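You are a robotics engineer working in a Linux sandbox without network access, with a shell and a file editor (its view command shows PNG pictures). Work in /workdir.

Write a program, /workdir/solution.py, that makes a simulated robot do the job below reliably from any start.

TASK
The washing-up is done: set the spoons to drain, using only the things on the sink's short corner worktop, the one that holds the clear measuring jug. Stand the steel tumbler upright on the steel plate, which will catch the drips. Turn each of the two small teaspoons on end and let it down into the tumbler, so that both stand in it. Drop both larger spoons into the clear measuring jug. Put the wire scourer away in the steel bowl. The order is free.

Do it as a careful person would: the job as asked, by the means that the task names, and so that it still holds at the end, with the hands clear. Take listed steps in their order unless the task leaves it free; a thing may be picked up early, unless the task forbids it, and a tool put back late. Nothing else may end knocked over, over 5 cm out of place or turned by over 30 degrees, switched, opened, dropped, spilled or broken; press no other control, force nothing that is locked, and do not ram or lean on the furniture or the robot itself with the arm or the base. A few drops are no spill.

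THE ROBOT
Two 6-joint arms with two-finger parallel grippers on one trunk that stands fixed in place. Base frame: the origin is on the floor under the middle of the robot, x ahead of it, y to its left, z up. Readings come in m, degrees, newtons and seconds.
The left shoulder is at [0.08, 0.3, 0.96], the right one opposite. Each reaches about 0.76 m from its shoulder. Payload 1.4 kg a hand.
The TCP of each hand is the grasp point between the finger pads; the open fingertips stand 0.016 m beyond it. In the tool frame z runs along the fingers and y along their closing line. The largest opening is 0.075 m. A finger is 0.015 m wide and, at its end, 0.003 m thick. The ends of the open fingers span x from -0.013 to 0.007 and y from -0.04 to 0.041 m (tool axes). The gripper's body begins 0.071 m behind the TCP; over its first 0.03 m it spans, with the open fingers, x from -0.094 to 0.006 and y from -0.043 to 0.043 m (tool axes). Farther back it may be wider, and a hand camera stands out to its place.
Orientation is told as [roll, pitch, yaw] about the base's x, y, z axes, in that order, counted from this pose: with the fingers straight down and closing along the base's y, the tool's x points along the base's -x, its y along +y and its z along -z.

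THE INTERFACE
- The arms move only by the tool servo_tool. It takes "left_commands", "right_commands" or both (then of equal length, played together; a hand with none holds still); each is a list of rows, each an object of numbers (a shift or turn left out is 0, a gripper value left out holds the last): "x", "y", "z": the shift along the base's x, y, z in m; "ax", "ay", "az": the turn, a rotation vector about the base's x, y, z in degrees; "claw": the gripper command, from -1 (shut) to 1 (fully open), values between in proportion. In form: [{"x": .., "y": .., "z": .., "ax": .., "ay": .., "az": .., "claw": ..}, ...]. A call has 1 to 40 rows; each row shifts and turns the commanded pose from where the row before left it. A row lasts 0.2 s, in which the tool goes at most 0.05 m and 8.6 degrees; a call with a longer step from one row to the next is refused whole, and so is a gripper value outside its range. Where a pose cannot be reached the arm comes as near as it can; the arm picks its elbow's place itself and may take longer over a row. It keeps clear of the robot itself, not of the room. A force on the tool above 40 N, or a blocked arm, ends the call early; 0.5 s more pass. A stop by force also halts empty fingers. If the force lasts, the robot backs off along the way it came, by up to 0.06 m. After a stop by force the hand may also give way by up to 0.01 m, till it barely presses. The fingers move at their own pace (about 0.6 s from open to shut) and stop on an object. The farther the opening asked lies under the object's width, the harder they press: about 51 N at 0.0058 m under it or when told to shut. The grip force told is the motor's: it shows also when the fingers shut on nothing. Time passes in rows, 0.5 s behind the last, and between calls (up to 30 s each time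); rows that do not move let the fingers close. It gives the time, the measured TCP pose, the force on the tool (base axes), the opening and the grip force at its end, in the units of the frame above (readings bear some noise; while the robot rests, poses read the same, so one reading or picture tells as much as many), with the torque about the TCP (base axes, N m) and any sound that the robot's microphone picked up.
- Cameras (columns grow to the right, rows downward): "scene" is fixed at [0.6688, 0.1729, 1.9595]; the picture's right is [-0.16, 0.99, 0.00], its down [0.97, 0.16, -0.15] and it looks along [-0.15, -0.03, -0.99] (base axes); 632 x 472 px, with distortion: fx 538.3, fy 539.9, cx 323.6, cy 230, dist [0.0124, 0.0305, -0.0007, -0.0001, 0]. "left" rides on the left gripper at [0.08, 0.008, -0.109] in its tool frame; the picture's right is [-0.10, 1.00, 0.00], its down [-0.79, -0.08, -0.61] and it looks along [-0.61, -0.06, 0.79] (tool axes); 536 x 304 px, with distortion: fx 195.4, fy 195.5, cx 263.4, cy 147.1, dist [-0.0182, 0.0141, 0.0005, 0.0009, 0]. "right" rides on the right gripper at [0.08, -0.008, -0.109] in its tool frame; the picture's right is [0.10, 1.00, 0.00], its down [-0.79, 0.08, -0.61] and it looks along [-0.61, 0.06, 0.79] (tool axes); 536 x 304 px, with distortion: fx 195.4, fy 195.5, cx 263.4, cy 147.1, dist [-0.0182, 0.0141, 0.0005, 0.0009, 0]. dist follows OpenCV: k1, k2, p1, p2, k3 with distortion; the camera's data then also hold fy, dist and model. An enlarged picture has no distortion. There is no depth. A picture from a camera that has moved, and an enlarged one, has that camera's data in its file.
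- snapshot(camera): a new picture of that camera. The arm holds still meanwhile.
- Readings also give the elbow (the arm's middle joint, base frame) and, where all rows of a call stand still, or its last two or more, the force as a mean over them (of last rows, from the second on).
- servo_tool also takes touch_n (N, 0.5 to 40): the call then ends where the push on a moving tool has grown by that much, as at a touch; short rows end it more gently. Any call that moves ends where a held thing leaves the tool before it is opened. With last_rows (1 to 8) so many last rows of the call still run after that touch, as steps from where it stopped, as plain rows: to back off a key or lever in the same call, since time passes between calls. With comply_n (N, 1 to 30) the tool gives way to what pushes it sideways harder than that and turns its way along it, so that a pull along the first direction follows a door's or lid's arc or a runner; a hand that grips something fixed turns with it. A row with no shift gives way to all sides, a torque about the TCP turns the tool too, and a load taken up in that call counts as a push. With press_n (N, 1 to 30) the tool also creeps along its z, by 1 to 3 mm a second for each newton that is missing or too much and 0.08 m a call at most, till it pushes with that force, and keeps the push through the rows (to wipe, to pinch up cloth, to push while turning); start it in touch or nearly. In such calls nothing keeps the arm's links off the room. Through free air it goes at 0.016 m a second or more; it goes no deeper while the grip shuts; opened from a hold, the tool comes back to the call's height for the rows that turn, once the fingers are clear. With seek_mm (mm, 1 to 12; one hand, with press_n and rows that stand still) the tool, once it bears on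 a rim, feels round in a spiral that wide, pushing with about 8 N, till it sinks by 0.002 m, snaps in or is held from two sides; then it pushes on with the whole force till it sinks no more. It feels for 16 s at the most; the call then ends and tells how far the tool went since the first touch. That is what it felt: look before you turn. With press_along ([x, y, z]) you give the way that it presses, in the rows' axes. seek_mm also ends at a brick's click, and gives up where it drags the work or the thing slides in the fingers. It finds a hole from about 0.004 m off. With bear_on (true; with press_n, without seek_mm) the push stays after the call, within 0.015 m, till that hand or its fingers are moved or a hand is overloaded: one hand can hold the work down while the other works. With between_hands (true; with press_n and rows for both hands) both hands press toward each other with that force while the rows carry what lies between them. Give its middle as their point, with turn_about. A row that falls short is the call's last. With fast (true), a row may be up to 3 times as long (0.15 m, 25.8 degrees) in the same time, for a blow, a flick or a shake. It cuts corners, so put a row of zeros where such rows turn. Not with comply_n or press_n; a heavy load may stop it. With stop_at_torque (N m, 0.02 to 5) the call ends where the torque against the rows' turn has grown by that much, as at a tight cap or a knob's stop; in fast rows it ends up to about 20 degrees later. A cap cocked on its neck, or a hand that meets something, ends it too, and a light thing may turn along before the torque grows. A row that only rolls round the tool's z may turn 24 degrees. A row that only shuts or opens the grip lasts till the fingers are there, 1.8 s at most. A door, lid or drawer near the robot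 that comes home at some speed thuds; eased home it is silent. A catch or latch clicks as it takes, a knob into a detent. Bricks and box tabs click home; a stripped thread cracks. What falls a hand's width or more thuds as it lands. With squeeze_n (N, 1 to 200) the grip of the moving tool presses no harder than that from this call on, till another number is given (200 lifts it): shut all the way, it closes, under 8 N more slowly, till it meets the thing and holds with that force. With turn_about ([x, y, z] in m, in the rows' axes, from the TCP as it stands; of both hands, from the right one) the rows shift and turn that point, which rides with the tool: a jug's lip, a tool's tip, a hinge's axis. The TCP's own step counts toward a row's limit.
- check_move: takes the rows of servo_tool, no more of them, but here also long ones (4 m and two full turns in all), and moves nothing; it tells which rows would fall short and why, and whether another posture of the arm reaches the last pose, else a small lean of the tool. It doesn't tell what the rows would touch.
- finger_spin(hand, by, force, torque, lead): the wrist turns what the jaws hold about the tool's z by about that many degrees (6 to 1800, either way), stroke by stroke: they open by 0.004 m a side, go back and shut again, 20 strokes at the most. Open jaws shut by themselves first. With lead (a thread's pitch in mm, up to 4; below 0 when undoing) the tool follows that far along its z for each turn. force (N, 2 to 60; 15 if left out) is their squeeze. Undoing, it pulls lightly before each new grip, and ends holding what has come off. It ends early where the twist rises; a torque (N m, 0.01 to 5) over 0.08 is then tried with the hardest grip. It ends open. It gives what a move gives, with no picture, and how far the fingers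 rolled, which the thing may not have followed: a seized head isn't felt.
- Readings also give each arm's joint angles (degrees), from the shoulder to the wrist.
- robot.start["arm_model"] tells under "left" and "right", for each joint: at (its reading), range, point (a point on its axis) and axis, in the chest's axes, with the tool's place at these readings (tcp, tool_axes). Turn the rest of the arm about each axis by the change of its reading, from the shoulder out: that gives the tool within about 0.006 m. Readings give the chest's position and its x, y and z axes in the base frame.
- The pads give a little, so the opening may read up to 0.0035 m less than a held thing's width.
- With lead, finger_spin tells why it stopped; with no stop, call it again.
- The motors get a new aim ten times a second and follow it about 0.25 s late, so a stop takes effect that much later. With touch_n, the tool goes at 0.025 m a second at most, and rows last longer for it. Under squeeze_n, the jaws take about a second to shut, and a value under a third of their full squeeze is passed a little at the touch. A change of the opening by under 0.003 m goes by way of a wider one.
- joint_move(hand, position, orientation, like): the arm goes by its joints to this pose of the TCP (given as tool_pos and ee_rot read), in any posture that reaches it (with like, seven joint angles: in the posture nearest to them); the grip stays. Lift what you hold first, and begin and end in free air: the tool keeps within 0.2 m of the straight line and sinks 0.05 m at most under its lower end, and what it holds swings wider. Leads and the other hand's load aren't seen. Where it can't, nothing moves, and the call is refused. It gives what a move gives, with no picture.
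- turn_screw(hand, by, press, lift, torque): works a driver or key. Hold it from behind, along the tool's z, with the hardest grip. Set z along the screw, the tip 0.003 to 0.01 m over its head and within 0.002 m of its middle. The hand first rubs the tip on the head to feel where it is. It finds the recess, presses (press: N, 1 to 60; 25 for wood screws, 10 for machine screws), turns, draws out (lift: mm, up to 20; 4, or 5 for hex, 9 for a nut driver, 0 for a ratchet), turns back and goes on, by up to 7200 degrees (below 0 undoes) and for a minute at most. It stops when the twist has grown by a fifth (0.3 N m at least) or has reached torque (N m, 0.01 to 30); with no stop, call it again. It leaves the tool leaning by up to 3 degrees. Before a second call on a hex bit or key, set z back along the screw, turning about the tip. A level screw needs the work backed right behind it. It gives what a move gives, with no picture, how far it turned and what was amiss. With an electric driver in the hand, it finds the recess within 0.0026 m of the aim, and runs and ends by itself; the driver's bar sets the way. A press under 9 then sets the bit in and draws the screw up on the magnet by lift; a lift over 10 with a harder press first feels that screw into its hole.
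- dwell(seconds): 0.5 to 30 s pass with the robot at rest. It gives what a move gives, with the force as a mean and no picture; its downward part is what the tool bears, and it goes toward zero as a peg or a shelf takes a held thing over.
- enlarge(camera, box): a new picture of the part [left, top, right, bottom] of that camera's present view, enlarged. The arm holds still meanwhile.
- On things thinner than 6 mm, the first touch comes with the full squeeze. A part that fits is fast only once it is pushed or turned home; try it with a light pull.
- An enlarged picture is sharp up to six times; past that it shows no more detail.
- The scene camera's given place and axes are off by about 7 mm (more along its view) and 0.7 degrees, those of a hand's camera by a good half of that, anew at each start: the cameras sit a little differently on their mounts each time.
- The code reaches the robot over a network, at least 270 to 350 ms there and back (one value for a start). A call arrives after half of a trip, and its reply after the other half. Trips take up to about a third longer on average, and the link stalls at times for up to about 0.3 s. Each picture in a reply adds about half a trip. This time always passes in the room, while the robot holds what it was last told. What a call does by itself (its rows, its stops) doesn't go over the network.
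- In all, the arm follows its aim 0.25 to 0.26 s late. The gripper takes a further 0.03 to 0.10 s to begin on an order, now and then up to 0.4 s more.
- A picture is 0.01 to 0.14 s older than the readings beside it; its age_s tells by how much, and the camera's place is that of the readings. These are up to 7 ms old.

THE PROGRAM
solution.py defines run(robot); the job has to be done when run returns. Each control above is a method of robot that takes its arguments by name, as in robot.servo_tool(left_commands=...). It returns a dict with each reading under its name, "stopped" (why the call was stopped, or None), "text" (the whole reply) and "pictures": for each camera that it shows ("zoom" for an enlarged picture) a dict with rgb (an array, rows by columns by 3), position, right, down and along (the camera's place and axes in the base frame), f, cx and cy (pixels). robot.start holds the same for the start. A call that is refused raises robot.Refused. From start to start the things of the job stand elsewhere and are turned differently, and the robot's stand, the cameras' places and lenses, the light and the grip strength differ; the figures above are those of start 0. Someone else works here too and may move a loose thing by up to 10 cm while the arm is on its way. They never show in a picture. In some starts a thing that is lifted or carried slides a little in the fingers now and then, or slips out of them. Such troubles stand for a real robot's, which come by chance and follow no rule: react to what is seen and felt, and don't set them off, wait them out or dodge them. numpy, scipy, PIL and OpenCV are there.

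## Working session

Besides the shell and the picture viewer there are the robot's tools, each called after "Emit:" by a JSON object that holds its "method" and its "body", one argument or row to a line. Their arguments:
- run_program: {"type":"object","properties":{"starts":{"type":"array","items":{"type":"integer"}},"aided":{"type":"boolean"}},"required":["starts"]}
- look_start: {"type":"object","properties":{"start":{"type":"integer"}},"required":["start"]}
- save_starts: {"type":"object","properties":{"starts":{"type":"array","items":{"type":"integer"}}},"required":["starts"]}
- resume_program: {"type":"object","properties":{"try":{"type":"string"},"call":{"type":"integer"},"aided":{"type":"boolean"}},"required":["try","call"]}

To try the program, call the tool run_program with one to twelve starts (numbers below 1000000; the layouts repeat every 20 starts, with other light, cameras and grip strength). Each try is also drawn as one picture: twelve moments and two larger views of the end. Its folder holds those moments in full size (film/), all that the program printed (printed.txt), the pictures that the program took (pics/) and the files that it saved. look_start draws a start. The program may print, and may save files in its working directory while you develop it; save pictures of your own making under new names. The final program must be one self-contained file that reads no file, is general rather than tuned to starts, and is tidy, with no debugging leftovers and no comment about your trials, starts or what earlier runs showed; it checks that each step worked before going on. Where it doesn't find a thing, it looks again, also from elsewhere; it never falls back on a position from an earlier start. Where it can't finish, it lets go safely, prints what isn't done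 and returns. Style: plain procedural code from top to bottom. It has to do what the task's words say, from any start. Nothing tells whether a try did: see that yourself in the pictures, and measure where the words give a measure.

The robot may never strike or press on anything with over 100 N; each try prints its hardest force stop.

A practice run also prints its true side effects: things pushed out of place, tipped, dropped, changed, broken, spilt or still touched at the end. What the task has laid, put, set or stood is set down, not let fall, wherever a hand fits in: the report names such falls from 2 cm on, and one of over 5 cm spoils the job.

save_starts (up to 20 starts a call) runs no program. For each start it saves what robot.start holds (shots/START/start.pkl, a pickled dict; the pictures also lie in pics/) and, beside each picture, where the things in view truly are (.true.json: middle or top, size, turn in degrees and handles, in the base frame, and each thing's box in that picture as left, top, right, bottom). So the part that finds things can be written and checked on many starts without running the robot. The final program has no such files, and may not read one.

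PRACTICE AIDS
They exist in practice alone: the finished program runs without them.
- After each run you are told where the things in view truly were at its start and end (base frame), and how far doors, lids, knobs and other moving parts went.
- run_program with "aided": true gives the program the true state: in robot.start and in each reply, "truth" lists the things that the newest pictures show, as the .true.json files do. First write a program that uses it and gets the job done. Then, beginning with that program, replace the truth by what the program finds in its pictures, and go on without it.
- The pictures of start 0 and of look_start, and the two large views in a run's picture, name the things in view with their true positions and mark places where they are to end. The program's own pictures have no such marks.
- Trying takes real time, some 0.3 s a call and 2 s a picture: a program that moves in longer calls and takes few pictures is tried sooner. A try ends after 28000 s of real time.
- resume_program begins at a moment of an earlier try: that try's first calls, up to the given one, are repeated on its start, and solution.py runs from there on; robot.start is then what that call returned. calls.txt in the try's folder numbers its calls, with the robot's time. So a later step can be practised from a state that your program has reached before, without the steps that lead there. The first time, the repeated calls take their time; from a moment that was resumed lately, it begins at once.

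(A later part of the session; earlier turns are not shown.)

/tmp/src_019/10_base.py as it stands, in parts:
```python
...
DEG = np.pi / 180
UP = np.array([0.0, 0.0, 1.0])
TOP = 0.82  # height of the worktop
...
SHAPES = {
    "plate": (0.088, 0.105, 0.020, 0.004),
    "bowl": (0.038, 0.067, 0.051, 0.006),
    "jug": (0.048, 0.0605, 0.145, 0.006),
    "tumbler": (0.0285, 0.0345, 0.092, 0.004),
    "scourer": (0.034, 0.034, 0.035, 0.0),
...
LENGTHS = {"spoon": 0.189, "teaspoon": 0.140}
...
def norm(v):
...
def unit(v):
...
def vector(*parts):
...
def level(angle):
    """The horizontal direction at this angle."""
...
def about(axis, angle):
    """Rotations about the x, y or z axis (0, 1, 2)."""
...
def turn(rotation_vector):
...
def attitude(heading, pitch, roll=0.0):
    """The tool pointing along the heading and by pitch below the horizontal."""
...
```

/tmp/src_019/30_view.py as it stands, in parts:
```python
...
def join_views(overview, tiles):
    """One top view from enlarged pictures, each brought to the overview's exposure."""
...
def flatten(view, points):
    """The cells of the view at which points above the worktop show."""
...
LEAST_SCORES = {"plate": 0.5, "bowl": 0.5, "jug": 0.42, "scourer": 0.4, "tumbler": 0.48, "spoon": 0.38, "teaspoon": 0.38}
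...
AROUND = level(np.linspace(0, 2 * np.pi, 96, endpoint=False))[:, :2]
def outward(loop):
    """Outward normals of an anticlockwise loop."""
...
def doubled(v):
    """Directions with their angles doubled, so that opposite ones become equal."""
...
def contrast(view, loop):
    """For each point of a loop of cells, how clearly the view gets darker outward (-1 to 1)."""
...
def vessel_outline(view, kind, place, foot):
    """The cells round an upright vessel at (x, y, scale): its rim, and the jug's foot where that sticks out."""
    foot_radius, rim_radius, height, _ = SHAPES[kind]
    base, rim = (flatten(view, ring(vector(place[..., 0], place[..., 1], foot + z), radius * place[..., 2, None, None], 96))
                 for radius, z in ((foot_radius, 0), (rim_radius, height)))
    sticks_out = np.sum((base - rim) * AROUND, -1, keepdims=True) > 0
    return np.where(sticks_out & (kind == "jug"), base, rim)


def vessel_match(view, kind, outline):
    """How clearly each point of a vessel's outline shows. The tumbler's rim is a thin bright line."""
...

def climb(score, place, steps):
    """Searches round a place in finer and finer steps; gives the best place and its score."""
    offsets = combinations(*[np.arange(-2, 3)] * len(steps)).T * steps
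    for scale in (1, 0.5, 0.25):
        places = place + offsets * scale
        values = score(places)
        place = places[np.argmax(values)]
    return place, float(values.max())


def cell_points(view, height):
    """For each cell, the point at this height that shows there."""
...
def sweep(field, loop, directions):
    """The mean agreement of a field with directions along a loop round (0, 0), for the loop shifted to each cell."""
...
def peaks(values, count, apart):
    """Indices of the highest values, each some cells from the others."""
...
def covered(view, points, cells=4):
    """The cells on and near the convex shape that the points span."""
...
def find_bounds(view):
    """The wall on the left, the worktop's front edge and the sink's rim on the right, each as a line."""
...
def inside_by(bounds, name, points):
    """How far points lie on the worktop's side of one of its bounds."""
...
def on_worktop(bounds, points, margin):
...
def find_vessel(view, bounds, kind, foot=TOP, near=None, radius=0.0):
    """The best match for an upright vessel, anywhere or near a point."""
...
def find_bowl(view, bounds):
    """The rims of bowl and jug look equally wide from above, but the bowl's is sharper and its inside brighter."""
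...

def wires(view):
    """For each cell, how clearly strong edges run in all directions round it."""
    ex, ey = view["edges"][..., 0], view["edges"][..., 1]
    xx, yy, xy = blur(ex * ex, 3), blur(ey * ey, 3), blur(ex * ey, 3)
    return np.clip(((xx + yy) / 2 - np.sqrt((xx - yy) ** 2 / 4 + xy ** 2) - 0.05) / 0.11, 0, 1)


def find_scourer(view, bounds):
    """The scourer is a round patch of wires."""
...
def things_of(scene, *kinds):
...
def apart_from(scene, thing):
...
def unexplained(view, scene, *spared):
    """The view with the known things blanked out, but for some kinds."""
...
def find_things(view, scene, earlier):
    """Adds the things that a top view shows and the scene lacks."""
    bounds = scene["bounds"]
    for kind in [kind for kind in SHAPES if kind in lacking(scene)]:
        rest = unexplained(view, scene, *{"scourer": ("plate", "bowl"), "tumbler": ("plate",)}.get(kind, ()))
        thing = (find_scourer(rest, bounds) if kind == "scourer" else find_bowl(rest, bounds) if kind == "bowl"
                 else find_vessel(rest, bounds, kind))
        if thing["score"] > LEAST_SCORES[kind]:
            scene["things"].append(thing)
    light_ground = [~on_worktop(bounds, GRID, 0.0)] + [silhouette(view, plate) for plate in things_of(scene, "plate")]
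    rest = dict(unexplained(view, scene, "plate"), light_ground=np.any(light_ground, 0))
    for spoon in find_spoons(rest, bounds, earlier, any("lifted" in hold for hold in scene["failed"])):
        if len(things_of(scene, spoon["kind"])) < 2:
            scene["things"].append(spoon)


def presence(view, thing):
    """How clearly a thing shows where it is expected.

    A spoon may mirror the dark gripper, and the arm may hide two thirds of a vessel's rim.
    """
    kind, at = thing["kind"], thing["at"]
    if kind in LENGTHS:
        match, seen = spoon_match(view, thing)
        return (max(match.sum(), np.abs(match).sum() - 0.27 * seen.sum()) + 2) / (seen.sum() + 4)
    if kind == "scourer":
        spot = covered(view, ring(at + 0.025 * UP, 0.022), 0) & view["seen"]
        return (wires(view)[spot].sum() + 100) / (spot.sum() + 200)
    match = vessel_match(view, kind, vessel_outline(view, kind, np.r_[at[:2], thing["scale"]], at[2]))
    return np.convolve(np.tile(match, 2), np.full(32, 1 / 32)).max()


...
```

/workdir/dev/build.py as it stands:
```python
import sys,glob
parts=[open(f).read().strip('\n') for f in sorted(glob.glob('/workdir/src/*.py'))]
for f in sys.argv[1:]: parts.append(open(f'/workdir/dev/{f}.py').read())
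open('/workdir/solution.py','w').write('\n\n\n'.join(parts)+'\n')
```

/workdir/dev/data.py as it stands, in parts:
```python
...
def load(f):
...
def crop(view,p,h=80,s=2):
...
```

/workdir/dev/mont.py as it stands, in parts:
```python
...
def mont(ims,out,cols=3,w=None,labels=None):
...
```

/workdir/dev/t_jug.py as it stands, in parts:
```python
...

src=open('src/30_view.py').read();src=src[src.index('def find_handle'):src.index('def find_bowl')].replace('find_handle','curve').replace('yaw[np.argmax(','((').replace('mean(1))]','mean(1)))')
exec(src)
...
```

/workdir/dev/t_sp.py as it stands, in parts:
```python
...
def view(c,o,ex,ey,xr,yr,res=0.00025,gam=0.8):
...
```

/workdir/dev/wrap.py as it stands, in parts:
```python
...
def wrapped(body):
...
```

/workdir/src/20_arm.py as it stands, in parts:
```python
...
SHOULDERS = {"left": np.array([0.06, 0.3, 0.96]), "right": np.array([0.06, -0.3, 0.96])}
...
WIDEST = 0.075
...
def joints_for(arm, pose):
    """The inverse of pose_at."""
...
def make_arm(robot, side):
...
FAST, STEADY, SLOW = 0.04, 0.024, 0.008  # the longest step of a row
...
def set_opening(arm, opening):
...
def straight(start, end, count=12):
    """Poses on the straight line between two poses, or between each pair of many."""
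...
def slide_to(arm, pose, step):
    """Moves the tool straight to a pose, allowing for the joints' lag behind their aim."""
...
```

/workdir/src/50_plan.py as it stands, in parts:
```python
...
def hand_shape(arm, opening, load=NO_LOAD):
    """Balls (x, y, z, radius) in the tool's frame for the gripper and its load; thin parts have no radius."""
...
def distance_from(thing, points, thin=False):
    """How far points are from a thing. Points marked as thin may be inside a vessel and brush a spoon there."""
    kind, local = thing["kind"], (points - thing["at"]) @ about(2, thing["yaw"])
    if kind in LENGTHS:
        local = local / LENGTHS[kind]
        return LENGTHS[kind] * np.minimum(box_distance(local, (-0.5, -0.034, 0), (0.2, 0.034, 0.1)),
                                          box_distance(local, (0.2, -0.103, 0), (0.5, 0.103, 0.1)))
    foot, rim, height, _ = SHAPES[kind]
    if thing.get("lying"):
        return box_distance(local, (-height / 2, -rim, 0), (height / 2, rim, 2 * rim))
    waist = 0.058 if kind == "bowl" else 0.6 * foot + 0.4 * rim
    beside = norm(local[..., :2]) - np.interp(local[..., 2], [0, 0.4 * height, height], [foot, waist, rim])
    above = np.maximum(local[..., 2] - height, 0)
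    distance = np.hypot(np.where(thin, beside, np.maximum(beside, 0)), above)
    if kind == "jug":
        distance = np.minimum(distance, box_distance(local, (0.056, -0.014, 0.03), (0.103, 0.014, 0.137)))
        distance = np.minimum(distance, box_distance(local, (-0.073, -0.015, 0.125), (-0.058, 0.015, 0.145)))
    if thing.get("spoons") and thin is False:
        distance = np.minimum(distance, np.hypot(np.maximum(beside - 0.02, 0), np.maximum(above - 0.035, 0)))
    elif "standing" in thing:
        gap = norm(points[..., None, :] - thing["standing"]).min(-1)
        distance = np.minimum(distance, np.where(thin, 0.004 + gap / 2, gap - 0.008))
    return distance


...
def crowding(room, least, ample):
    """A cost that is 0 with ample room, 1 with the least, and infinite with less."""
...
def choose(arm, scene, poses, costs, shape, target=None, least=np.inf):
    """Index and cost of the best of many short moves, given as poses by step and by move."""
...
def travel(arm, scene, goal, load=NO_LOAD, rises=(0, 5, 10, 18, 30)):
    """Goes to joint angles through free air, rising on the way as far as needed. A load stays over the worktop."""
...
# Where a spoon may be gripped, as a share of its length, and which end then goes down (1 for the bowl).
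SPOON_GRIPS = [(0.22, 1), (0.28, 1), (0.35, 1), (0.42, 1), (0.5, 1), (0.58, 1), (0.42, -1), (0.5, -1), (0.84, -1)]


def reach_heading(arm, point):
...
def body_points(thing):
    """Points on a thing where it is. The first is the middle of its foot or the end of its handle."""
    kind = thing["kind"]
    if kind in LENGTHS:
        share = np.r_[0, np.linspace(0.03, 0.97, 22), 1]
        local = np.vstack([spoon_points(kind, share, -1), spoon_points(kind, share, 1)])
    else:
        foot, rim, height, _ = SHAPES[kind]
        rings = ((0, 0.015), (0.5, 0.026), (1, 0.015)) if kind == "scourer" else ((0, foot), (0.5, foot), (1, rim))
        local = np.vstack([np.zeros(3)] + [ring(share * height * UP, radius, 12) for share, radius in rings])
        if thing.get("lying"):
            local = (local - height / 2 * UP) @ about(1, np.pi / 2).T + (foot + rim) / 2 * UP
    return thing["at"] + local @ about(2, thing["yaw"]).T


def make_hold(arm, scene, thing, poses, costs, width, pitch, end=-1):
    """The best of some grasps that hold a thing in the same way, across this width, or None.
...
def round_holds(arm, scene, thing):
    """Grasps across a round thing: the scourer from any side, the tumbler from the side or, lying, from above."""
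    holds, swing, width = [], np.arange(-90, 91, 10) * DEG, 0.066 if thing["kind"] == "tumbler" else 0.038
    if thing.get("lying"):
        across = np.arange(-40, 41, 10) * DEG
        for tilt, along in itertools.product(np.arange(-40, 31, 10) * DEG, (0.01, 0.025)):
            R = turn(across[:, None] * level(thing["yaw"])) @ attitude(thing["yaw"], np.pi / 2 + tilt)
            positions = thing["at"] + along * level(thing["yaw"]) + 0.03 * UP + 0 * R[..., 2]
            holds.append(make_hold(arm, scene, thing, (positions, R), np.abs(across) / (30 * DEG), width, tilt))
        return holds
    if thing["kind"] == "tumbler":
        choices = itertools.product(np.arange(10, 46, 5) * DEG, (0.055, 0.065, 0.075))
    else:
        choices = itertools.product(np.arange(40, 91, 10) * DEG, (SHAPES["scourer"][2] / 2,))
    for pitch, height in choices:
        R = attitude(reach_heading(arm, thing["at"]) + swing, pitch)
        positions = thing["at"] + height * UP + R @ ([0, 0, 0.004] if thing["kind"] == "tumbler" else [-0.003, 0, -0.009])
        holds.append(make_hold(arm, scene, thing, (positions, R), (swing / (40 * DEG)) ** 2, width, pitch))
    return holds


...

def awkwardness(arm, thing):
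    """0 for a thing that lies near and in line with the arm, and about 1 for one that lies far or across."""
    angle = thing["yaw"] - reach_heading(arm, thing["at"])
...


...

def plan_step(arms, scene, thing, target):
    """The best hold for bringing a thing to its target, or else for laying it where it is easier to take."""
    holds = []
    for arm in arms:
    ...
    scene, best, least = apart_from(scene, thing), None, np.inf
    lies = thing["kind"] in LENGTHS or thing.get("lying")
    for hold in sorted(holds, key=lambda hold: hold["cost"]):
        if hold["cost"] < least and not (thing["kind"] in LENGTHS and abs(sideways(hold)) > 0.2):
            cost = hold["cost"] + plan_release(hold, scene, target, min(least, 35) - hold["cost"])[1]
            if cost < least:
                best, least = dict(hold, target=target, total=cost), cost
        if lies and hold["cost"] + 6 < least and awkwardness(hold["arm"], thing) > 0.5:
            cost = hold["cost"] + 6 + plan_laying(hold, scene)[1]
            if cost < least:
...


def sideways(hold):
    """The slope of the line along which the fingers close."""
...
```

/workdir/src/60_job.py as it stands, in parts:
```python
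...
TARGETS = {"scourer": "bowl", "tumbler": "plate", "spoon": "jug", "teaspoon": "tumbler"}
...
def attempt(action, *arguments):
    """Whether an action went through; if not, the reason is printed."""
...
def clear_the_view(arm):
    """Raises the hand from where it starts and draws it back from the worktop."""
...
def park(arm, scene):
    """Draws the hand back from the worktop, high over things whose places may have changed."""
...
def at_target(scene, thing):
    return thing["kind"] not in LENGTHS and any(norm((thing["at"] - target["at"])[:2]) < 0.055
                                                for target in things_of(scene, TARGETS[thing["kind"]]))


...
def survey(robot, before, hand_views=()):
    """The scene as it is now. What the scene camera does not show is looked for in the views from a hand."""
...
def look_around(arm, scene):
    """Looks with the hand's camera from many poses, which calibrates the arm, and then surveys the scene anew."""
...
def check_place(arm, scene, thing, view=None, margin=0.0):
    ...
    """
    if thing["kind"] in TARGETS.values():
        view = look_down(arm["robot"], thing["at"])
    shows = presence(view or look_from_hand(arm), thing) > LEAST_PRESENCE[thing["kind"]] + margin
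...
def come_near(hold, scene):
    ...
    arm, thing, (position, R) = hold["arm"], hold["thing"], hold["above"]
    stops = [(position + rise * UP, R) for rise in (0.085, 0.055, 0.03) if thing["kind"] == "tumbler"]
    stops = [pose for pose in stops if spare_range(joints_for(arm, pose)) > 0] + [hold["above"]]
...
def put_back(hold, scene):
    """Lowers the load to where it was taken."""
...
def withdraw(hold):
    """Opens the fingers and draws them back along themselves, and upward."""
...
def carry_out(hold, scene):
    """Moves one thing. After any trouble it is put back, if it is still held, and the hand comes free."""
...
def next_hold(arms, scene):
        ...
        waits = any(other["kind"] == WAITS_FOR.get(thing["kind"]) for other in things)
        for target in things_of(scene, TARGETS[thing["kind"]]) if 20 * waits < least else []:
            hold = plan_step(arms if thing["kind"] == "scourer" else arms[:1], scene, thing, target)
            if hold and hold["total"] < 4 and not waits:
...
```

```bash
cd /workdir; cat runs/020_start148/pics/055_zoom.json | head -c 600; echo; python3 - <<'E'
def sub(f,a,b):
    s=open(f).read();assert s.count(a)==1,(f,a,s.count(a));open(f,'w').write(s.replace(a,b))
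sub('src/30_view.py','''def climb(score, place, steps):''','''def lying_outline(view, place):
    """The cells round a tumbler that lies on its side at (x, y, yaw), with its rim toward the yaw."""
    foot, rim, height, _ = SHAPES["tumbler"]
    along, across = np.clip(np.sqrt(2) * AROUND, -1, 1).T[..., None]
    middle, axis = vector(place[..., :1], place[..., 1:2], TOP + (foot + rim) / 2), level(place[..., 2:])
    side = unit(np.cross(view["eye"] - middle, axis))
    facing = np.sign(np.sum((view["eye"] - middle) * axis, -1, keepdims=True))
    outward_of_axis = across * side + facing * along * np.sqrt(1 - across ** 2) * np.cross(side, axis)
    return flatten(view, middle + along * height / 2 * axis + (foot + rim + along * (rim - foot)) / 2 * outward_of_axis)


def lying_score(view, place):
    """The two long sides and at least one end have to match."""
    loop = lying_outline(view, place)
    match = np.roll(np.abs(contrast(view, loop)), 12, -1).reshape(loop.shape[:-2] + (4, 24)).mean(-1)
    return (match.mean(-1) + np.sort(match, -1)[..., 1]) / 2


def climb(score, place, steps):''')
sub('src/30_view.py','''def wires(view):''','''def find_lying_tumbler(view, bounds):
    """The best match for a tumbler on its side."""
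    edges = doubled(cv2.resize(view["edges"], None, fx=0.5, fy=0.5, interpolation=cv2.INTER_AREA))
    points, yaws = cell_points(view, TOP + SHAPES["tumbler"][0])[::2, ::2], np.arange(0, 360, 8) * DEG
    loops = lying_outline(view, vector(*view["eye"][:2], yaws)) / 2
    values = np.array([sweep(edges, loop - loop.mean(0), doubled(outward(loop))) for loop in loops])
    fits = [climb(lambda p: lying_score(view, p), np.r_[points[i, j, :2], yaws[np.argmax(values[:, i, j])] + half_turn],
                  [0.002, 0.002, 2 * DEG])
            for i, j in peaks(values.max(0) * on_worktop(bounds, points, 0.0), 8, 2) for half_turn in (0, np.pi)]
    place, score = max(fits, key=lambda fit: fit[1], default=(np.zeros(3), 0.0))
    return {"kind": "tumbler", "at": np.r_[place[:2], TOP], "yaw": place[2], "lying": True, "score": score}


def wires(view):''')
E
cat > dev/picview.py <<'E'
import json
from PIL import Image
def pic(f):
    d=json.load(open(f[:-4]+'.json'));d={k:(np.array(v) if isinstance(v,list) else v) for k,v in d.items()}
    d['rgb']=np.array(Image.open(f).convert('RGB'));return d
def views_of(run,least=4):
    fs=sorted(glob.glob(run+'/pics/*.png'),key=lambda f:int(os.path.basename(f).split('_')[0]))
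    for i,f in enumerate(fs):
        if f.endswith('_scene.png'):
            t=[];n=int(os.path.basename(f).split('_')[0])
            for g in fs[i+1:]:
                m=int(os.path.basename(g).split('_')[0])
                if not g.endswith('_zoom.png') or m!=n+1+len(t): break
                t.append(g)
            if len(t)>=least: yield n,join_views(pic(f),[pic(g) for g in t])
E
cat > dev/t_ly.py <<'E'
exec(open('dev/data.py').read());exec(open('dev/picview.py').read())
ims=[];lab=[]
for run in sys.argv[1:]:
  for n,v in views_of(run):
    b=find_bounds(v);scene={'bounds':b,'things':[],'put away':{},'failed':[]};find_things(v,scene,[])
    scene['things']=things_of(scene,'plate','bowl','jug','scourer');rest=unexplained(v,scene,'plate')
    t0=time.time();l=find_lying_tumbler(rest,b);t1=time.time()-t0;u=find_vessel(rest,b,'tumbler')
    print(run,n,'lying',l['at'][:2],round(l['yaw']/DEG),round(l['score'],2),'flip',round(climb(lambda p:lying_score(rest,p),np.r_[l['at'][:2],l['yaw']+np.pi],[0.002,0.002,2*DEG])[1],2),'upright',u['at'][:2],round(u['score'],2),'%.1fs'%t1,flush=True)
    im=np.dstack([crop(v,l['at']+0.03*UP,80,3)]*3);c=flatten(v,l['at']+0.03*UP).astype(int)
    for q in lying_outline(v,np.r_[l['at'][:2],l['yaw']]): cv2.circle(im,tuple(np.rint((q-c+80.5)*3)[::-1].astype(int).tolist()),1,(0,0,255),-1)
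    ims.append(im);lab.append(f"{run[-3:]} {n} {l['score']:.2f}")
mont(ims,'view/a.png',4,400,lab)
E
export OMP_NUM_THREADS=1 OPENBLAS_NUM_THREADS=1; python3 dev/t_ly.py runs/020_start148
```

```text
{"position": [0.6785, 0.0918, 1.9771], "right": [0.3944, 0.9189, 0.0], "down": [0.9093, -0.3902, -0.1448], "along": [-0.1331, 0.0571, -0.9895], "f": 1506.5, "cx": 546.4, "cy": 566.6, "age_s": 0.033}
runs/020_start148 4 lying [ 0.503 -0.092] 363 0.39 flip 0.37 upright [0.353 0.432] 0.92 2.4s
runs/020_start148 36 lying [ 0.503 -0.092] 363 0.39 flip 0.38 upright [0.353 0.432] 0.92 1.6s
runs/020_start148 54 lying [0.36  0.426] 94 0.77 flip 0.68 upright [0.539 0.168] 0.38 2.3s
runs/020_start148 81 lying [0.36  0.426] 95 0.77 flip 0.67 upright [0.539 0.169] 0.38 2.3s
runs/020_start148 105 lying [0.36  0.426] 95 0.77 flip 0.68 upright [0.539 0.168] 0.37 1.9s
runs/020_start148 131 lying [0.36  0.426] 95 0.77 flip 0.68 upright [0.539 0.169] 0.38 2.4s
runs/020_start148 150 lying [0.36  0.426] 95 0.77 flip 0.68 upright [0.539 0.168] 0.38 2.1s
runs/020_start148 175 lying [0.36  0.426] 95 0.77 flip 0.68 upright [0.539 0.168] 0.38 1.9s
runs/020_start148 206 lying [0.36  0.426] 95 0.77 flip 0.68 upright [0.539 0.169] 0.38 1.5s
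runs/020_start148 231 lying [0.36  0.426] 95 0.77 flip 0.67 upright [0.539 0.169] 0.38 2.0s
runs/020_start148 268 lying [0.36  0.426] 95 0.77 flip 0.68 upright [0.539 0.169] 0.37 2.2s
runs/020_start148 292 lying [0.36  0.426] 95 0.77 flip 0.67 upright [0.539 0.169] 0.38 2.1s
runs/020_start148 337 lying [0.36  0.426] 95 0.77 flip 0.68 upright [ 0.666 -0.082] 0.36 1.7s
runs/020_start148 361 lying [0.36  0.426] 95 0.77 flip 0.67 upright [ 0.666 -0.083] 0.35 1.6s
runs/020_start148 406 lying [0.36  0.426] 95 0.77 flip 0.67 upright [ 0.666 -0.082] 0.35 2.3s
runs/020_start148 430 lying [0.36  0.426] 95 0.77 flip 0.68 upright [ 0.666 -0.083] 0.35 2.5s
```

View /workdir/view/a.png

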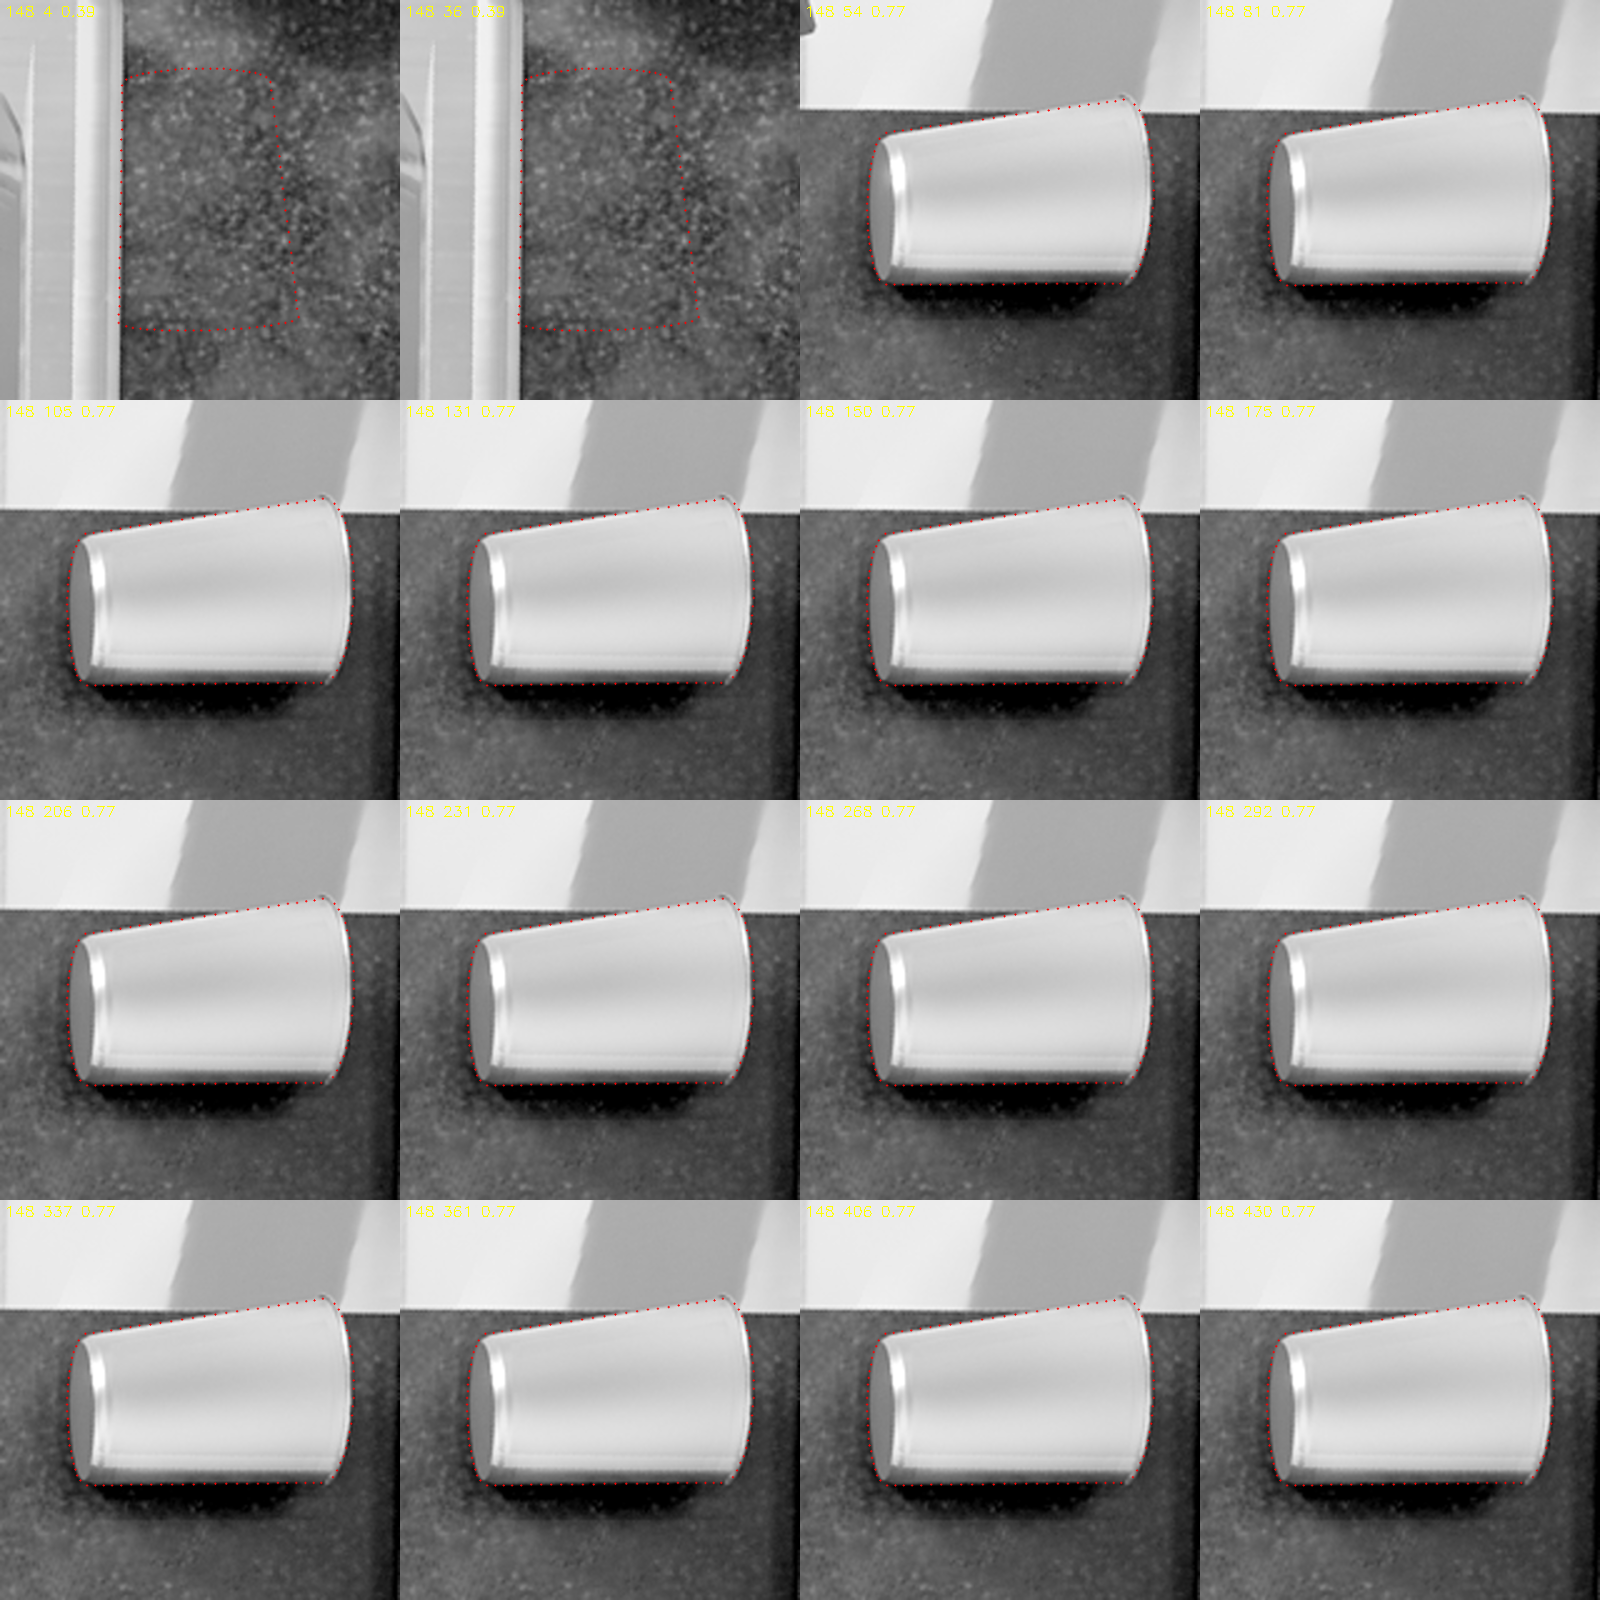

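```bash
cd /workdir; python3 - <<'E'
def sub(f,a,b):
    s=open(f).read();assert s.count(a)==1,(f,a,s.count(a));open(f,'w').write(s.replace(a,b))
V,P,J='src/30_view.py','src/50_plan.py','src/60_job.py'
sub(V,'''    foot_radius, rim_radius, height, _ = SHAPES[kind]
    mask = covered(''','''    if thing.get("lying"):
        return covered(view, body_points(thing))
    foot_radius, rim_radius, height, _ = SHAPES[kind]
    mask = covered(''')
sub(V,'''def find_lying_tumbler(view, bounds):
    """The best match for a tumbler on its side."""
''','''def find_tumbler(view, bounds):
    """The best match for the tumbler, upright or on its side."""
    upright = find_vessel(view, bounds, "tumbler")
''')
sub(V,'''    return {"kind": "tumbler", "at": np.r_[place[:2], TOP], "yaw": place[2], "lying": True, "score": score}
''','''    lying = {"kind": "tumbler", "at": np.r_[place[:2], TOP], "yaw": place[2], "lying": True, "score": score}
    return lying if score > upright["score"] else upright
''')
sub(V,'''        thing = (find_scourer(rest, bounds) if kind == "scourer" else find_bowl(rest, bounds) if kind == "bowl"
                 else find_vessel(rest, bounds, kind))
''','''        find = {"bowl": find_bowl, "tumbler": find_tumbler, "scourer": find_scourer}.get(kind)
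        thing = find(rest, bounds) if find else find_vessel(rest, bounds, kind)
''')
sub(V,'''    match = vessel_match(view, kind, vessel_outline(view, kind, np.r_[at[:2], thing["scale"]], at[2]))
''','''    if thing.get("lying"):
        match = contrast(view, lying_outline(view, np.r_[at[:2], thing["yaw"]]))
    else:
        match = vessel_match(view, kind, vessel_outline(view, kind, np.r_[at[:2], thing["scale"]], at[2]))
''')
sub(P,'''@ about(1, np.pi / 2).T + (foot + rim) / 2 * UP''','''@ about(1, np.pi / 2 - TAPER).T + (foot + rim) / 2 * UP''')
sub(P,'''(0.84, -1)]
''','''(0.84, -1)]
TAPER = 4 * DEG  # the slope of the tumbler's wall
''')
sub(P,'''        for tilt, along in itertools.product(np.arange(-40, 31, 10) * DEG, (0.01, 0.025)):
            R = turn(across[:, None] * level(thing["yaw"])) @ attitude(thing["yaw"], np.pi / 2 + tilt)
            positions = thing["at"] + along * level(thing["yaw"]) + 0.03 * UP + 0 * R[..., 2]
            holds.append(make_hold(arm, scene, thing, (positions, R), np.abs(across) / (30 * DEG), width, tilt))
''','''        for end, tilt, along in itertools.product((-1, 1), np.arange(-30, 31, 10) * DEG, (-0.01, 0.01, 0.02)):
            R = turn(across[:, None] * level(thing["yaw"])) @ attitude(thing["yaw"] + (end > 0) * np.pi, np.pi / 2 + tilt)
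            positions = thing["at"] + along * level(thing["yaw"]) + 0.032 * UP + 0.004 * R[..., 2]
            holds.append(make_hold(arm, scene, thing, (positions, R), np.abs(across) / (30 * DEG), width, tilt + TAPER, end))
''')
sub(P,'''        if hold["cost"] < least and not (thing["kind"] in LENGTHS and abs(sideways(hold)) > 0.2):
''','''        if hold["cost"] < least and can_stand(hold):
''')
s=open(P).read();s=s[:s.index('def sideways(hold):')].rstrip()+'\n';open(P,'w').write(s)
sub(P,'''def plan_step(arms, scene, thing, target):''','''def can_stand(hold):
    """Whether raising the hand stands the load up: a spoon must be pinched level, the tumbler with its foot first."""
    return abs(hold["grasp"][1][2, 1]) < 0.2 if hold["thing"]["kind"] in LENGTHS else hold["end"] < 0


def plan_step(arms, scene, thing, target):''')
sub(J,'''    return thing["kind"] not in LENGTHS and any(norm((thing["at"] - target["at"])[:2]) < 0.055
                                                for target in things_of(scene, TARGETS[thing["kind"]]))
''','''    return not lies(thing) and any(norm((thing["at"] - target["at"])[:2]) < 0.055
                                   for target in things_of(scene, TARGETS[thing["kind"]]))
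''')
sub(P,'''    lies = thing["kind"] in LENGTHS or thing.get("lying")
''','')
sub(P,'''        if lies and hold''','''        if lies(thing) and hold''')
sub(P,'''def awkwardness(arm, thing):''','''def lies(thing):
    return thing["kind"] in LENGTHS or thing.get("lying")


def awkwardness(arm, thing):''')
sub(J,'''    if thing["kind"] in TARGETS.values():
        view = look_down''','''    if thing["kind"] in TARGETS.values() and not lies(thing):
        view = look_down''')
sub(J,'''for rise in (0.085, 0.055, 0.03) if thing["kind"] == "tumbler"]''','''for rise in (0.085, 0.055, 0.03) if thing["kind"] == "tumbler" and not lies(thing)]''')
sub(J,'''        for target in things_of(scene, TARGETS[thing["kind"]]) if 20 * waits < least else []:
''','''        for target in things_of(scene, TARGETS[thing["kind"]]):
            if lies(target) or 20 * waits >= least:
                continue
''')
E
cat > dev/t_ly2.py <<'E'
exec(open('dev/data.py').read())
part=int(sys.argv[1]);_fv=find_vessel
for n,f in enumerate(sorted(glob.glob('dev/data/*'))):
    if n%2!=part: continue
    v,tr=load(f);b=find_bounds(v);scene={'bounds':b,'things':[],'put away':{'spoon':2,'teaspoon':2},'failed':[]}
    for kind in ('plate','bowl','jug'):
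        rest=unexplained(v,scene);t=find_bowl(rest,b) if kind=='bowl' else _fv(rest,b,kind)
        if t['score']>LEAST_SCORES[kind]: scene['things'].append(t)
    rest=unexplained(v,scene,'plate');u=_fv(rest,b,'tumbler')
    find_vessel=lambda *a:{'score':-1};l=find_tumbler(rest,b);find_vessel=_fv
    print(f[9:-4],'up %.2f'%u['score'],'ly %.2f'%l['score'],l['at'][:2],'d %.3f'%norm(l['at']-u['at']),flush=True)
E
export OMP_NUM_THREADS=1 OPENBLAS_NUM_THREADS=1; (python3 dev/t_ly2.py 0 > /tmp/ly0.txt 2>&1 &); timeout 570 python3 dev/t_ly2.py 1 > /tmp/ly1.txt 2>&1; cat /tmp/ly[01].txt | wc -l;  cat /tmp/ly[01].txt | sort -k5 -n -r | head -20; echo; cat /tmp/ly[01].txt | awk '{print $3-$5, $0}' | sort -n | head
```

```text
241
014_start105_023 up 0.96 ly 0.51 [0.343 0.491] d 0.090
014_start105_003 up 0.96 ly 0.51 [0.343 0.491] d 0.090
009_start6_003 up 0.93 ly 0.51 [0.373 0.42 ] d 0.142
011_start19_165 up 0.84 ly 0.50 [0.368 0.225] d 0.393
005_start33_004 up 0.96 ly 0.49 [0.336 0.595] d 0.154
014_start100_234 up 0.79 ly 0.48 [0.394 0.469] d 0.366
014_start100_190 up 0.82 ly 0.48 [0.394 0.468] d 0.365
014_start100_144 up 0.82 ly 0.48 [0.394 0.469] d 0.365
014_start100_097 up 0.82 ly 0.48 [0.394 0.469] d 0.365
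014_start100_068 up 0.82 ly 0.48 [0.394 0.468] d 0.365
014_start100_028 up 0.96 ly 0.48 [0.394 0.468] d 0.178
014_start100_003 up 0.96 ly 0.48 [0.394 0.468] d 0.178
014_start103_059 up 0.97 ly 0.47 [0.387 0.547] d 0.044
013_start17_274 up 0.86 ly 0.47 [0.374 0.392] d 0.387
013_start17_210 up 0.85 ly 0.47 [0.374 0.392] d 0.387
013_start17_131 up 0.91 ly 0.47 [0.374 0.392] d 0.387
013_start17_115 up 0.91 ly 0.47 [0.374 0.392] d 0.387
013_start17_078 up 0.97 ly 0.47 [0.374 0.392] d 0.130
013_start17_003 up 0.97 ly 0.47 [0.374 0.392] d 0.130
011_start14_118 up 0.91 ly 0.47 [0.333 0.239] d 0.259

0.06 010_start13_170 up 0.51 ly 0.45 [0.332 0.598] d 0.326
0.12 013_start13_234 up 0.58 ly 0.46 [0.332 0.598] d 0.327
0.14 013_start13_156 up 0.60 ly 0.46 [0.332 0.598] d 0.329
0.15 013_start13_117 up 0.60 ly 0.45 [0.332 0.598] d 0.329
0.15 013_start13_197 up 0.61 ly 0.46 [0.332 0.598] d 0.329
0.17 009_start5_167 up 0.57 ly 0.40 [ 0.321 -0.051] d 0.555
0.18 010_start12_162 up 0.57 ly 0.39 [ 0.679 -0.071] d 0.489
0.18 013_start13_272 up 0.57 ly 0.39 [0.458 0.043] d 0.536
0.18 013_start5_343 up 0.57 ly 0.39 [ 0.321 -0.051] d 0.557
0.2 011_start10_272 up 0.60 ly 0.40 [ 0.492 -0.103] d 0.543
```

```bash
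cd /workdir; python3 - <<'E'
def sub(f,a,b):
    s=open(f).read();assert s.count(a)==1,(f,a,s.count(a));open(f,'w').write(s.replace(a,b))
sub('src/30_view.py','''    """The two long sides and at least one end have to match."""
    loop = lying_outline(view, place)
    match = np.roll(np.abs(contrast(view, loop)), 12, -1).reshape(loop.shape[:-2] + (4, 24)).mean(-1)
    return (match.mean(-1) + np.sort(match, -1)[..., 1]) / 2
''','''    """At least three of the outline's four sides have to match."""
    match = np.roll(contrast(view, lying_outline(view, place)), 12, -1)
    sides = np.maximum(match, -0.5 * match).reshape(match.shape[:-1] + (4, 24)).mean(-1)
    return (sides.mean(-1) + np.sort(sides, -1)[..., 1]) / 2
''')
E
cat > dev/e7.py <<'E'
def _truth_tum(robot):
    u=[u for u in robot.truth or [] if u['name'].endswith('tumbler') and 'centre' in u]
    return u[0] if u else None
def _tell(robot,scene):
    u=_truth_tum(robot);t=things_of(scene,'tumbler')
    say('TUMBLER true',u and (mm(u['centre']),u['yaw'],u['tilt']),'seen',[(mm(x['at']),round(x['yaw']/DEG),x.get('lying'),round(x['score'],2)) for x in t],_n())
def tip(arms,scene,rng,on_plate):
    tum,plate=things_of(scene,'tumbler')[0],things_of(scene,'plate')[0];arm=arms[0]
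    hold=plan_step(arms[:1],scene,tum,plate);ST['hold']=hold;ST['robot'].busy='tumbler'
    if not hold: return False
    if not attempt(take,hold,scene): withdraw(hold);return False
    rest=apart_from(scene,tum);N=2500
    hd,dist,sw,phi=rng.uniform(-55,25,N)*DEG,rng.uniform(0.3,0.56,N),rng.uniform(-40,40,N)*DEG,rng.uniform(0,2*np.pi,N)
    places=SHOULDERS['left']+dist[:,None]*level(hd);places[:,2]=TOP
    if on_plate: places=plate['at']-0.05*level(phi)+rng.normal(0,0.01,(N,3))*[1,1,0];hd=reach_heading(arm,places)
    R=turn(52*DEG*level(phi+np.pi/2))@attitude(hd+sw,hold['pitch'])
    pos=places-R@hold['load'][0];pos[:,2]=TOP+(0.018 if on_plate else 0.004)-(R[:,2,:]@hold['load'].T).min(-1)
    mid=places+0.06*level(phi)
    room=np.min([distance_from(o,mid) for o in rest['things'] if not(on_plate and o['kind']=='plate')]+[inside_by(scene['bounds'],n,mid)-0.03 for n in scene['bounds']],0)
    want=rng.uniform(0,2*np.pi);costs=3*(1-np.cos(phi-want))+3*crowding(room,0.02,0.07)+rng.uniform(0,1,N)
    poses=straight((pos+0.04*UP,R),(pos,R),3);i,c=choose(arm,rest,poses,costs,hand_shape(arm,WIDEST,hold['load']))
    say('TIP',mm(places[i]),round(phi[i]/DEG),c)
    if c==np.inf: put_back(hold,rest);withdraw(hold);return False
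    travel(arm,rest,joints_for(arm,(poses[0][0,i],R[i])),hold['load']);slide_to(arm,(pos[i],R[i]),SLOW);set_opening(arm,WIDEST);withdraw(hold);return True
def body(robot):
    ST['robot']=robot
    arms=[make_arm(robot,s) for s in('left','right')]
    for a in arms: clear_the_view(a)
    scene=survey(robot,{"bounds":None,"things":[],"put away":dict.fromkeys(LENGTHS,0),"leans":{},"carried":None,"failed":[],"missed":[]})
    scene=look_around(arms[0],scene);rng=np.random.default_rng(int(abs(scene['things'][0]['at'][0])*1e6))
    for trial in range(4):
        say('TRIAL',trial,_n())
        try: tip(arms,scene,rng,trial==2)
        except RuntimeError as e: say('tip failed',e);set_opening(arms[0],WIDEST)
        park(arms[0],scene);scene=survey(robot,scene);_tell(robot,scene)
        for _ in range(5):
            t=things_of(scene,'tumbler')
            if not t or not t[0].get('lying'): break
            hold=plan_step(arms[:1],scene,t[0],things_of(scene,'plate')[0])
            if not hold: say('NO HOLD');break
            carry_out(hold,scene);park(arms[0],scene);scene=survey(robot,scene);_tell(robot,scene)
        t=things_of(scene,'tumbler')
        if not t or t[0].get('lying'): break
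run=wrapped(body)
E
python3 dev/build.py wrap e6 e7; python3 -c "import solution"; cat dev/brief.sh
```

```text
#!/bin/bash
# compact log: presences on one line
for d in "$@"; do echo "== $d"; python3 - "$d" <<'PY'
import sys,re
line=''
for l in open(sys.argv[1]+'/out.txt'):
    w=l.split()
    if not w: continue
    if w[0]=='presence': line+=f" {w[1][:3]}:{w[2]}"+(f"/{w[4]}" if w[3]=='seen' else '')
    elif w[0]=='opening':
        if w[1]=='0': line+=f" grip {w[3]}"
    elif w[0] in('change','changes'): line+=' '+''.join(w[1:]) if w[0]=='changes' else ''
    elif w[0]=='settle':
        m=re.search(r'\[(.*?)\]',l);v=[float(x) for x in m.group(1).split()]
        if max(map(abs,v))>5.5: line+=f" E{v}"
    elif w[0] in('HOLD','SURVEY','LOOKED','PRINT','MOVED','STOP','Traceback','LOWER'):
        if w[0]=='SURVEY': l='S '+' '.join(re.sub(r'\[.*?\]',' ',l[7:l.index('{')]).split())
        if line: print('     ',line);line=''
        print(l.strip()[:200])
print(line)
PY
done
```

Emit:
{"method": "run_program", "body": {
  "starts": [0,3,8,12],
  "aided": true
}}

```text
start 0: the program ran to its end; ended at 273 s after 149 calls; force stops 0; side effects: tumbler tipped; picture: runs/022_start0/film.png
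truly, at the start (base frame, m): steel tumbler middle [0.545, 0.384, 0.866], turned -83.0 degrees; steel dinner plate middle [0.734, 0.397, 0.83], turned -172.0 degrees; teaspoon middle [0.445, 0.408, 0.827], turned 94.0 degrees; tumbler top [0.545, 0.384, 0.824], turned -83.0 degrees; teaspoon middle [0.449, 0.261, 0.827], turned -177.0 degrees; spoon middle [0.45, 0.198, 0.829], turned -8.0 degrees; measuring jug middle [0.691, 0.126, 0.892], turned 176.0 degrees; spoon middle [0.407, 0.055, 0.829], turned 173.0 degrees; steel scourer middle [0.36, -0.06, 0.837], turned -156.0 degrees; used steel bowl middle [0.694, -0.066, 0.845], turned 65.0 degrees; sink unit cupboard door middle [0.374, 0.218, 0.47], turned to 0.0 degrees (shut 0.0, open 94.0)
truly, at the end (base frame, m): steel tumbler middle [0.676, 0.201, 0.85], turned -74.0 degrees; steel dinner plate middle [0.734, 0.397, 0.83], turned -172.0 degrees; teaspoon middle [0.445, 0.408, 0.827], turned 94.0 degrees; tumbler top [0.64, 0.179, 0.848], turned -74.0 degrees; teaspoon middle [0.449, 0.261, 0.827], turned -177.0 degrees; spoon middle [0.45, 0.198, 0.829], turned -8.0 degrees; measuring jug middle [0.692, 0.125, 0.892], turned 176.0 degrees; spoon middle [0.407, 0.055, 0.829], turned 173.0 degrees; steel scourer middle [0.36, -0.06, 0.837], turned -156.0 degrees; used steel bowl middle [0.694, -0.066, 0.845], turned 65.0 degrees
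truly, parts that move: sink unit cupboard door turns from 0 (shut) to 94 (open) degrees: 0 at the start, 0 to 0 on the way, 0 at the end

start 3: the program ran to its end; ended at 147 s after 70 calls; force stops 0; side effects: tumbler tipped; picture: runs/022_start3/film.png
truly, at the start (base frame, m): steel tumbler middle [0.415, 0.553, 0.866], turned -120.0 degrees; steel dinner plate middle [0.783, 0.495, 0.83], turned -146.0 degrees; teaspoon middle [0.468, 0.394, 0.827], turned 166.0 degrees; tumbler top [0.415, 0.553, 0.824], turned -120.0 degrees; teaspoon middle [0.45, 0.33, 0.827], turned 0.0 degrees; spoon middle [0.435, 0.273, 0.829], turned 179.0 degrees; measuring jug middle [0.773, 0.188, 0.892], turned 67.0 degrees; spoon middle [0.392, 0.176, 0.829], turned 158.0 degrees; steel scourer middle [0.415, 0.027, 0.837], turned 45.0 degrees; used steel bowl middle [0.589, 0.036, 0.845], turned -171.0 degrees; sink unit cupboard door middle [0.374, 0.318, 0.47], turned to 0.0 degrees (shut 0.0, open 94.0); tap spout middle [0.797, -0.31, 1.092], turned to 0.0 degrees (shut 0.0, open 60.0)
truly, at the end (base frame, m): steel tumbler middle [0.524, 0.383, 0.853], turned -16.0 degrees; steel dinner plate middle [0.783, 0.495, 0.83], turned -146.0 degrees; teaspoon middle [0.468, 0.395, 0.827], turned 165.0 degrees; tumbler top [0.514, 0.424, 0.847], turned -16.0 degrees; teaspoon middle [0.449, 0.331, 0.827], turned 0.0 degrees; spoon middle [0.435, 0.273, 0.829], turned 179.0 degrees; measuring jug middle [0.773, 0.188, 0.892], turned 67.0 degrees; spoon middle [0.392, 0.176, 0.829], turned 158.0 degrees; steel scourer middle [0.415, 0.027, 0.837], turned 45.0 degrees; used steel bowl middle [0.589, 0.036, 0.845], turned -171.0 degrees
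truly, parts that move: sink unit cupboard door turns from 0 (shut) to 94 (open) degrees: 0 at the start, 0 to 0 on the way, 0 at the end; tap spout turns from 0 (shut) to 60 (open) degrees: 0 at the start, 0 to 0 on the way, 0 at the end

start 8: the program ran to its end; ended at 141 s after 71 calls; force stops 0; side effects: tumbler tipped; picture: runs/022_start8/film.png
truly, at the start (base frame, m): steel tumbler middle [0.363, 0.417, 0.866], turned 83.0 degrees; steel dinner plate middle [0.803, 0.389, 0.83], turned -40.0 degrees; teaspoon middle [0.503, 0.349, 0.827], turned 47.0 degrees; tumbler top [0.363, 0.417, 0.824], turned 83.0 degrees; teaspoon middle [0.45, 0.23, 0.827], turned 0.0 degrees; spoon middle [0.478, 0.18, 0.829], turned 0.0 degrees; measuring jug middle [0.705, 0.14, 0.892], turned 0.0 degrees; spoon middle [0.395, 0.071, 0.829], turned 169.0 degrees; steel scourer middle [0.389, -0.092, 0.837], turned -170.0 degrees; used steel bowl middle [0.709, -0.004, 0.845], turned -175.0 degrees; sink unit cupboard door middle [0.374, 0.218, 0.47], turned to 0.0 degrees (shut 0.0, open 94.0)
truly, at the end (base frame, m): steel tumbler middle [0.629, -0.086, 0.85], turned 159.0 degrees; steel dinner plate middle [0.803, 0.389, 0.83], turned -40.0 degrees; teaspoon middle [0.503, 0.349, 0.827], turned 47.0 degrees; tumbler top [0.635, -0.044, 0.848], turned 159.0 degrees; teaspoon middle [0.45, 0.23, 0.827], turned 0.0 degrees; spoon middle [0.478, 0.18, 0.829], turned 0.0 degrees; measuring jug middle [0.705, 0.14, 0.892], turned 0.0 degrees; spoon middle [0.395, 0.071, 0.829], turned 169.0 degrees; steel scourer middle [0.389, -0.092, 0.837], turned -170.0 degrees; used steel bowl middle [0.71, -0.003, 0.845], turned -176.0 degrees
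truly, parts that move: sink unit cupboard door turns from 0 (shut) to 94 (open) degrees: 0 at the start, 0 to 0 on the way, 0 at the end

start 12: the program ran to its end; ended at 361 s after 174 calls; force stops 0; side effects: tumbler tipped; picture: runs/022_start12/film.png
truly, at the start (base frame, m): steel tumbler middle [0.493, 0.417, 0.866], turned -177.0 degrees; steel dinner plate middle [0.682, 0.424, 0.83], turned -82.0 degrees; teaspoon middle [0.425, 0.34, 0.827], turned -172.0 degrees; teaspoon middle [0.4, 0.28, 0.827], turned 0.0 degrees; spoon middle [0.428, 0.23, 0.829], turned 0.0 degrees; measuring jug middle [0.773, 0.178, 0.892], turned -160.0 degrees; spoon middle [0.375, 0.092, 0.829], turned 138.0 degrees; steel scourer middle [0.432, -0.035, 0.837], turned -90.0 degrees; used steel bowl middle [0.586, 0.122, 0.845], turned -92.0 degrees; plug middle [0.819, -0.207, 0.836], turned -90.0 degrees
truly, at the end (base frame, m): steel tumbler middle [0.405, 0.435, 0.851], turned -83.0 degrees; steel dinner plate middle [0.682, 0.424, 0.83], turned -82.0 degrees; teaspoon middle [0.425, 0.34, 0.827], turned -172.0 degrees; tumbler top [0.363, 0.433, 0.848], turned -83.0 degrees; teaspoon middle [0.4, 0.28, 0.827], turned 0.0 degrees; spoon middle [0.428, 0.23, 0.829], turned 0.0 degrees; measuring jug middle [0.773, 0.178, 0.892], turned -160.0 degrees; spoon middle [0.375, 0.092, 0.829], turned 138.0 degrees; steel scourer middle [0.432, -0.035, 0.837], turned -90.0 degrees; used steel bowl middle [0.586, 0.122, 0.845], turned -92.0 degrees
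take: the tumbler no longer shows where it was
```

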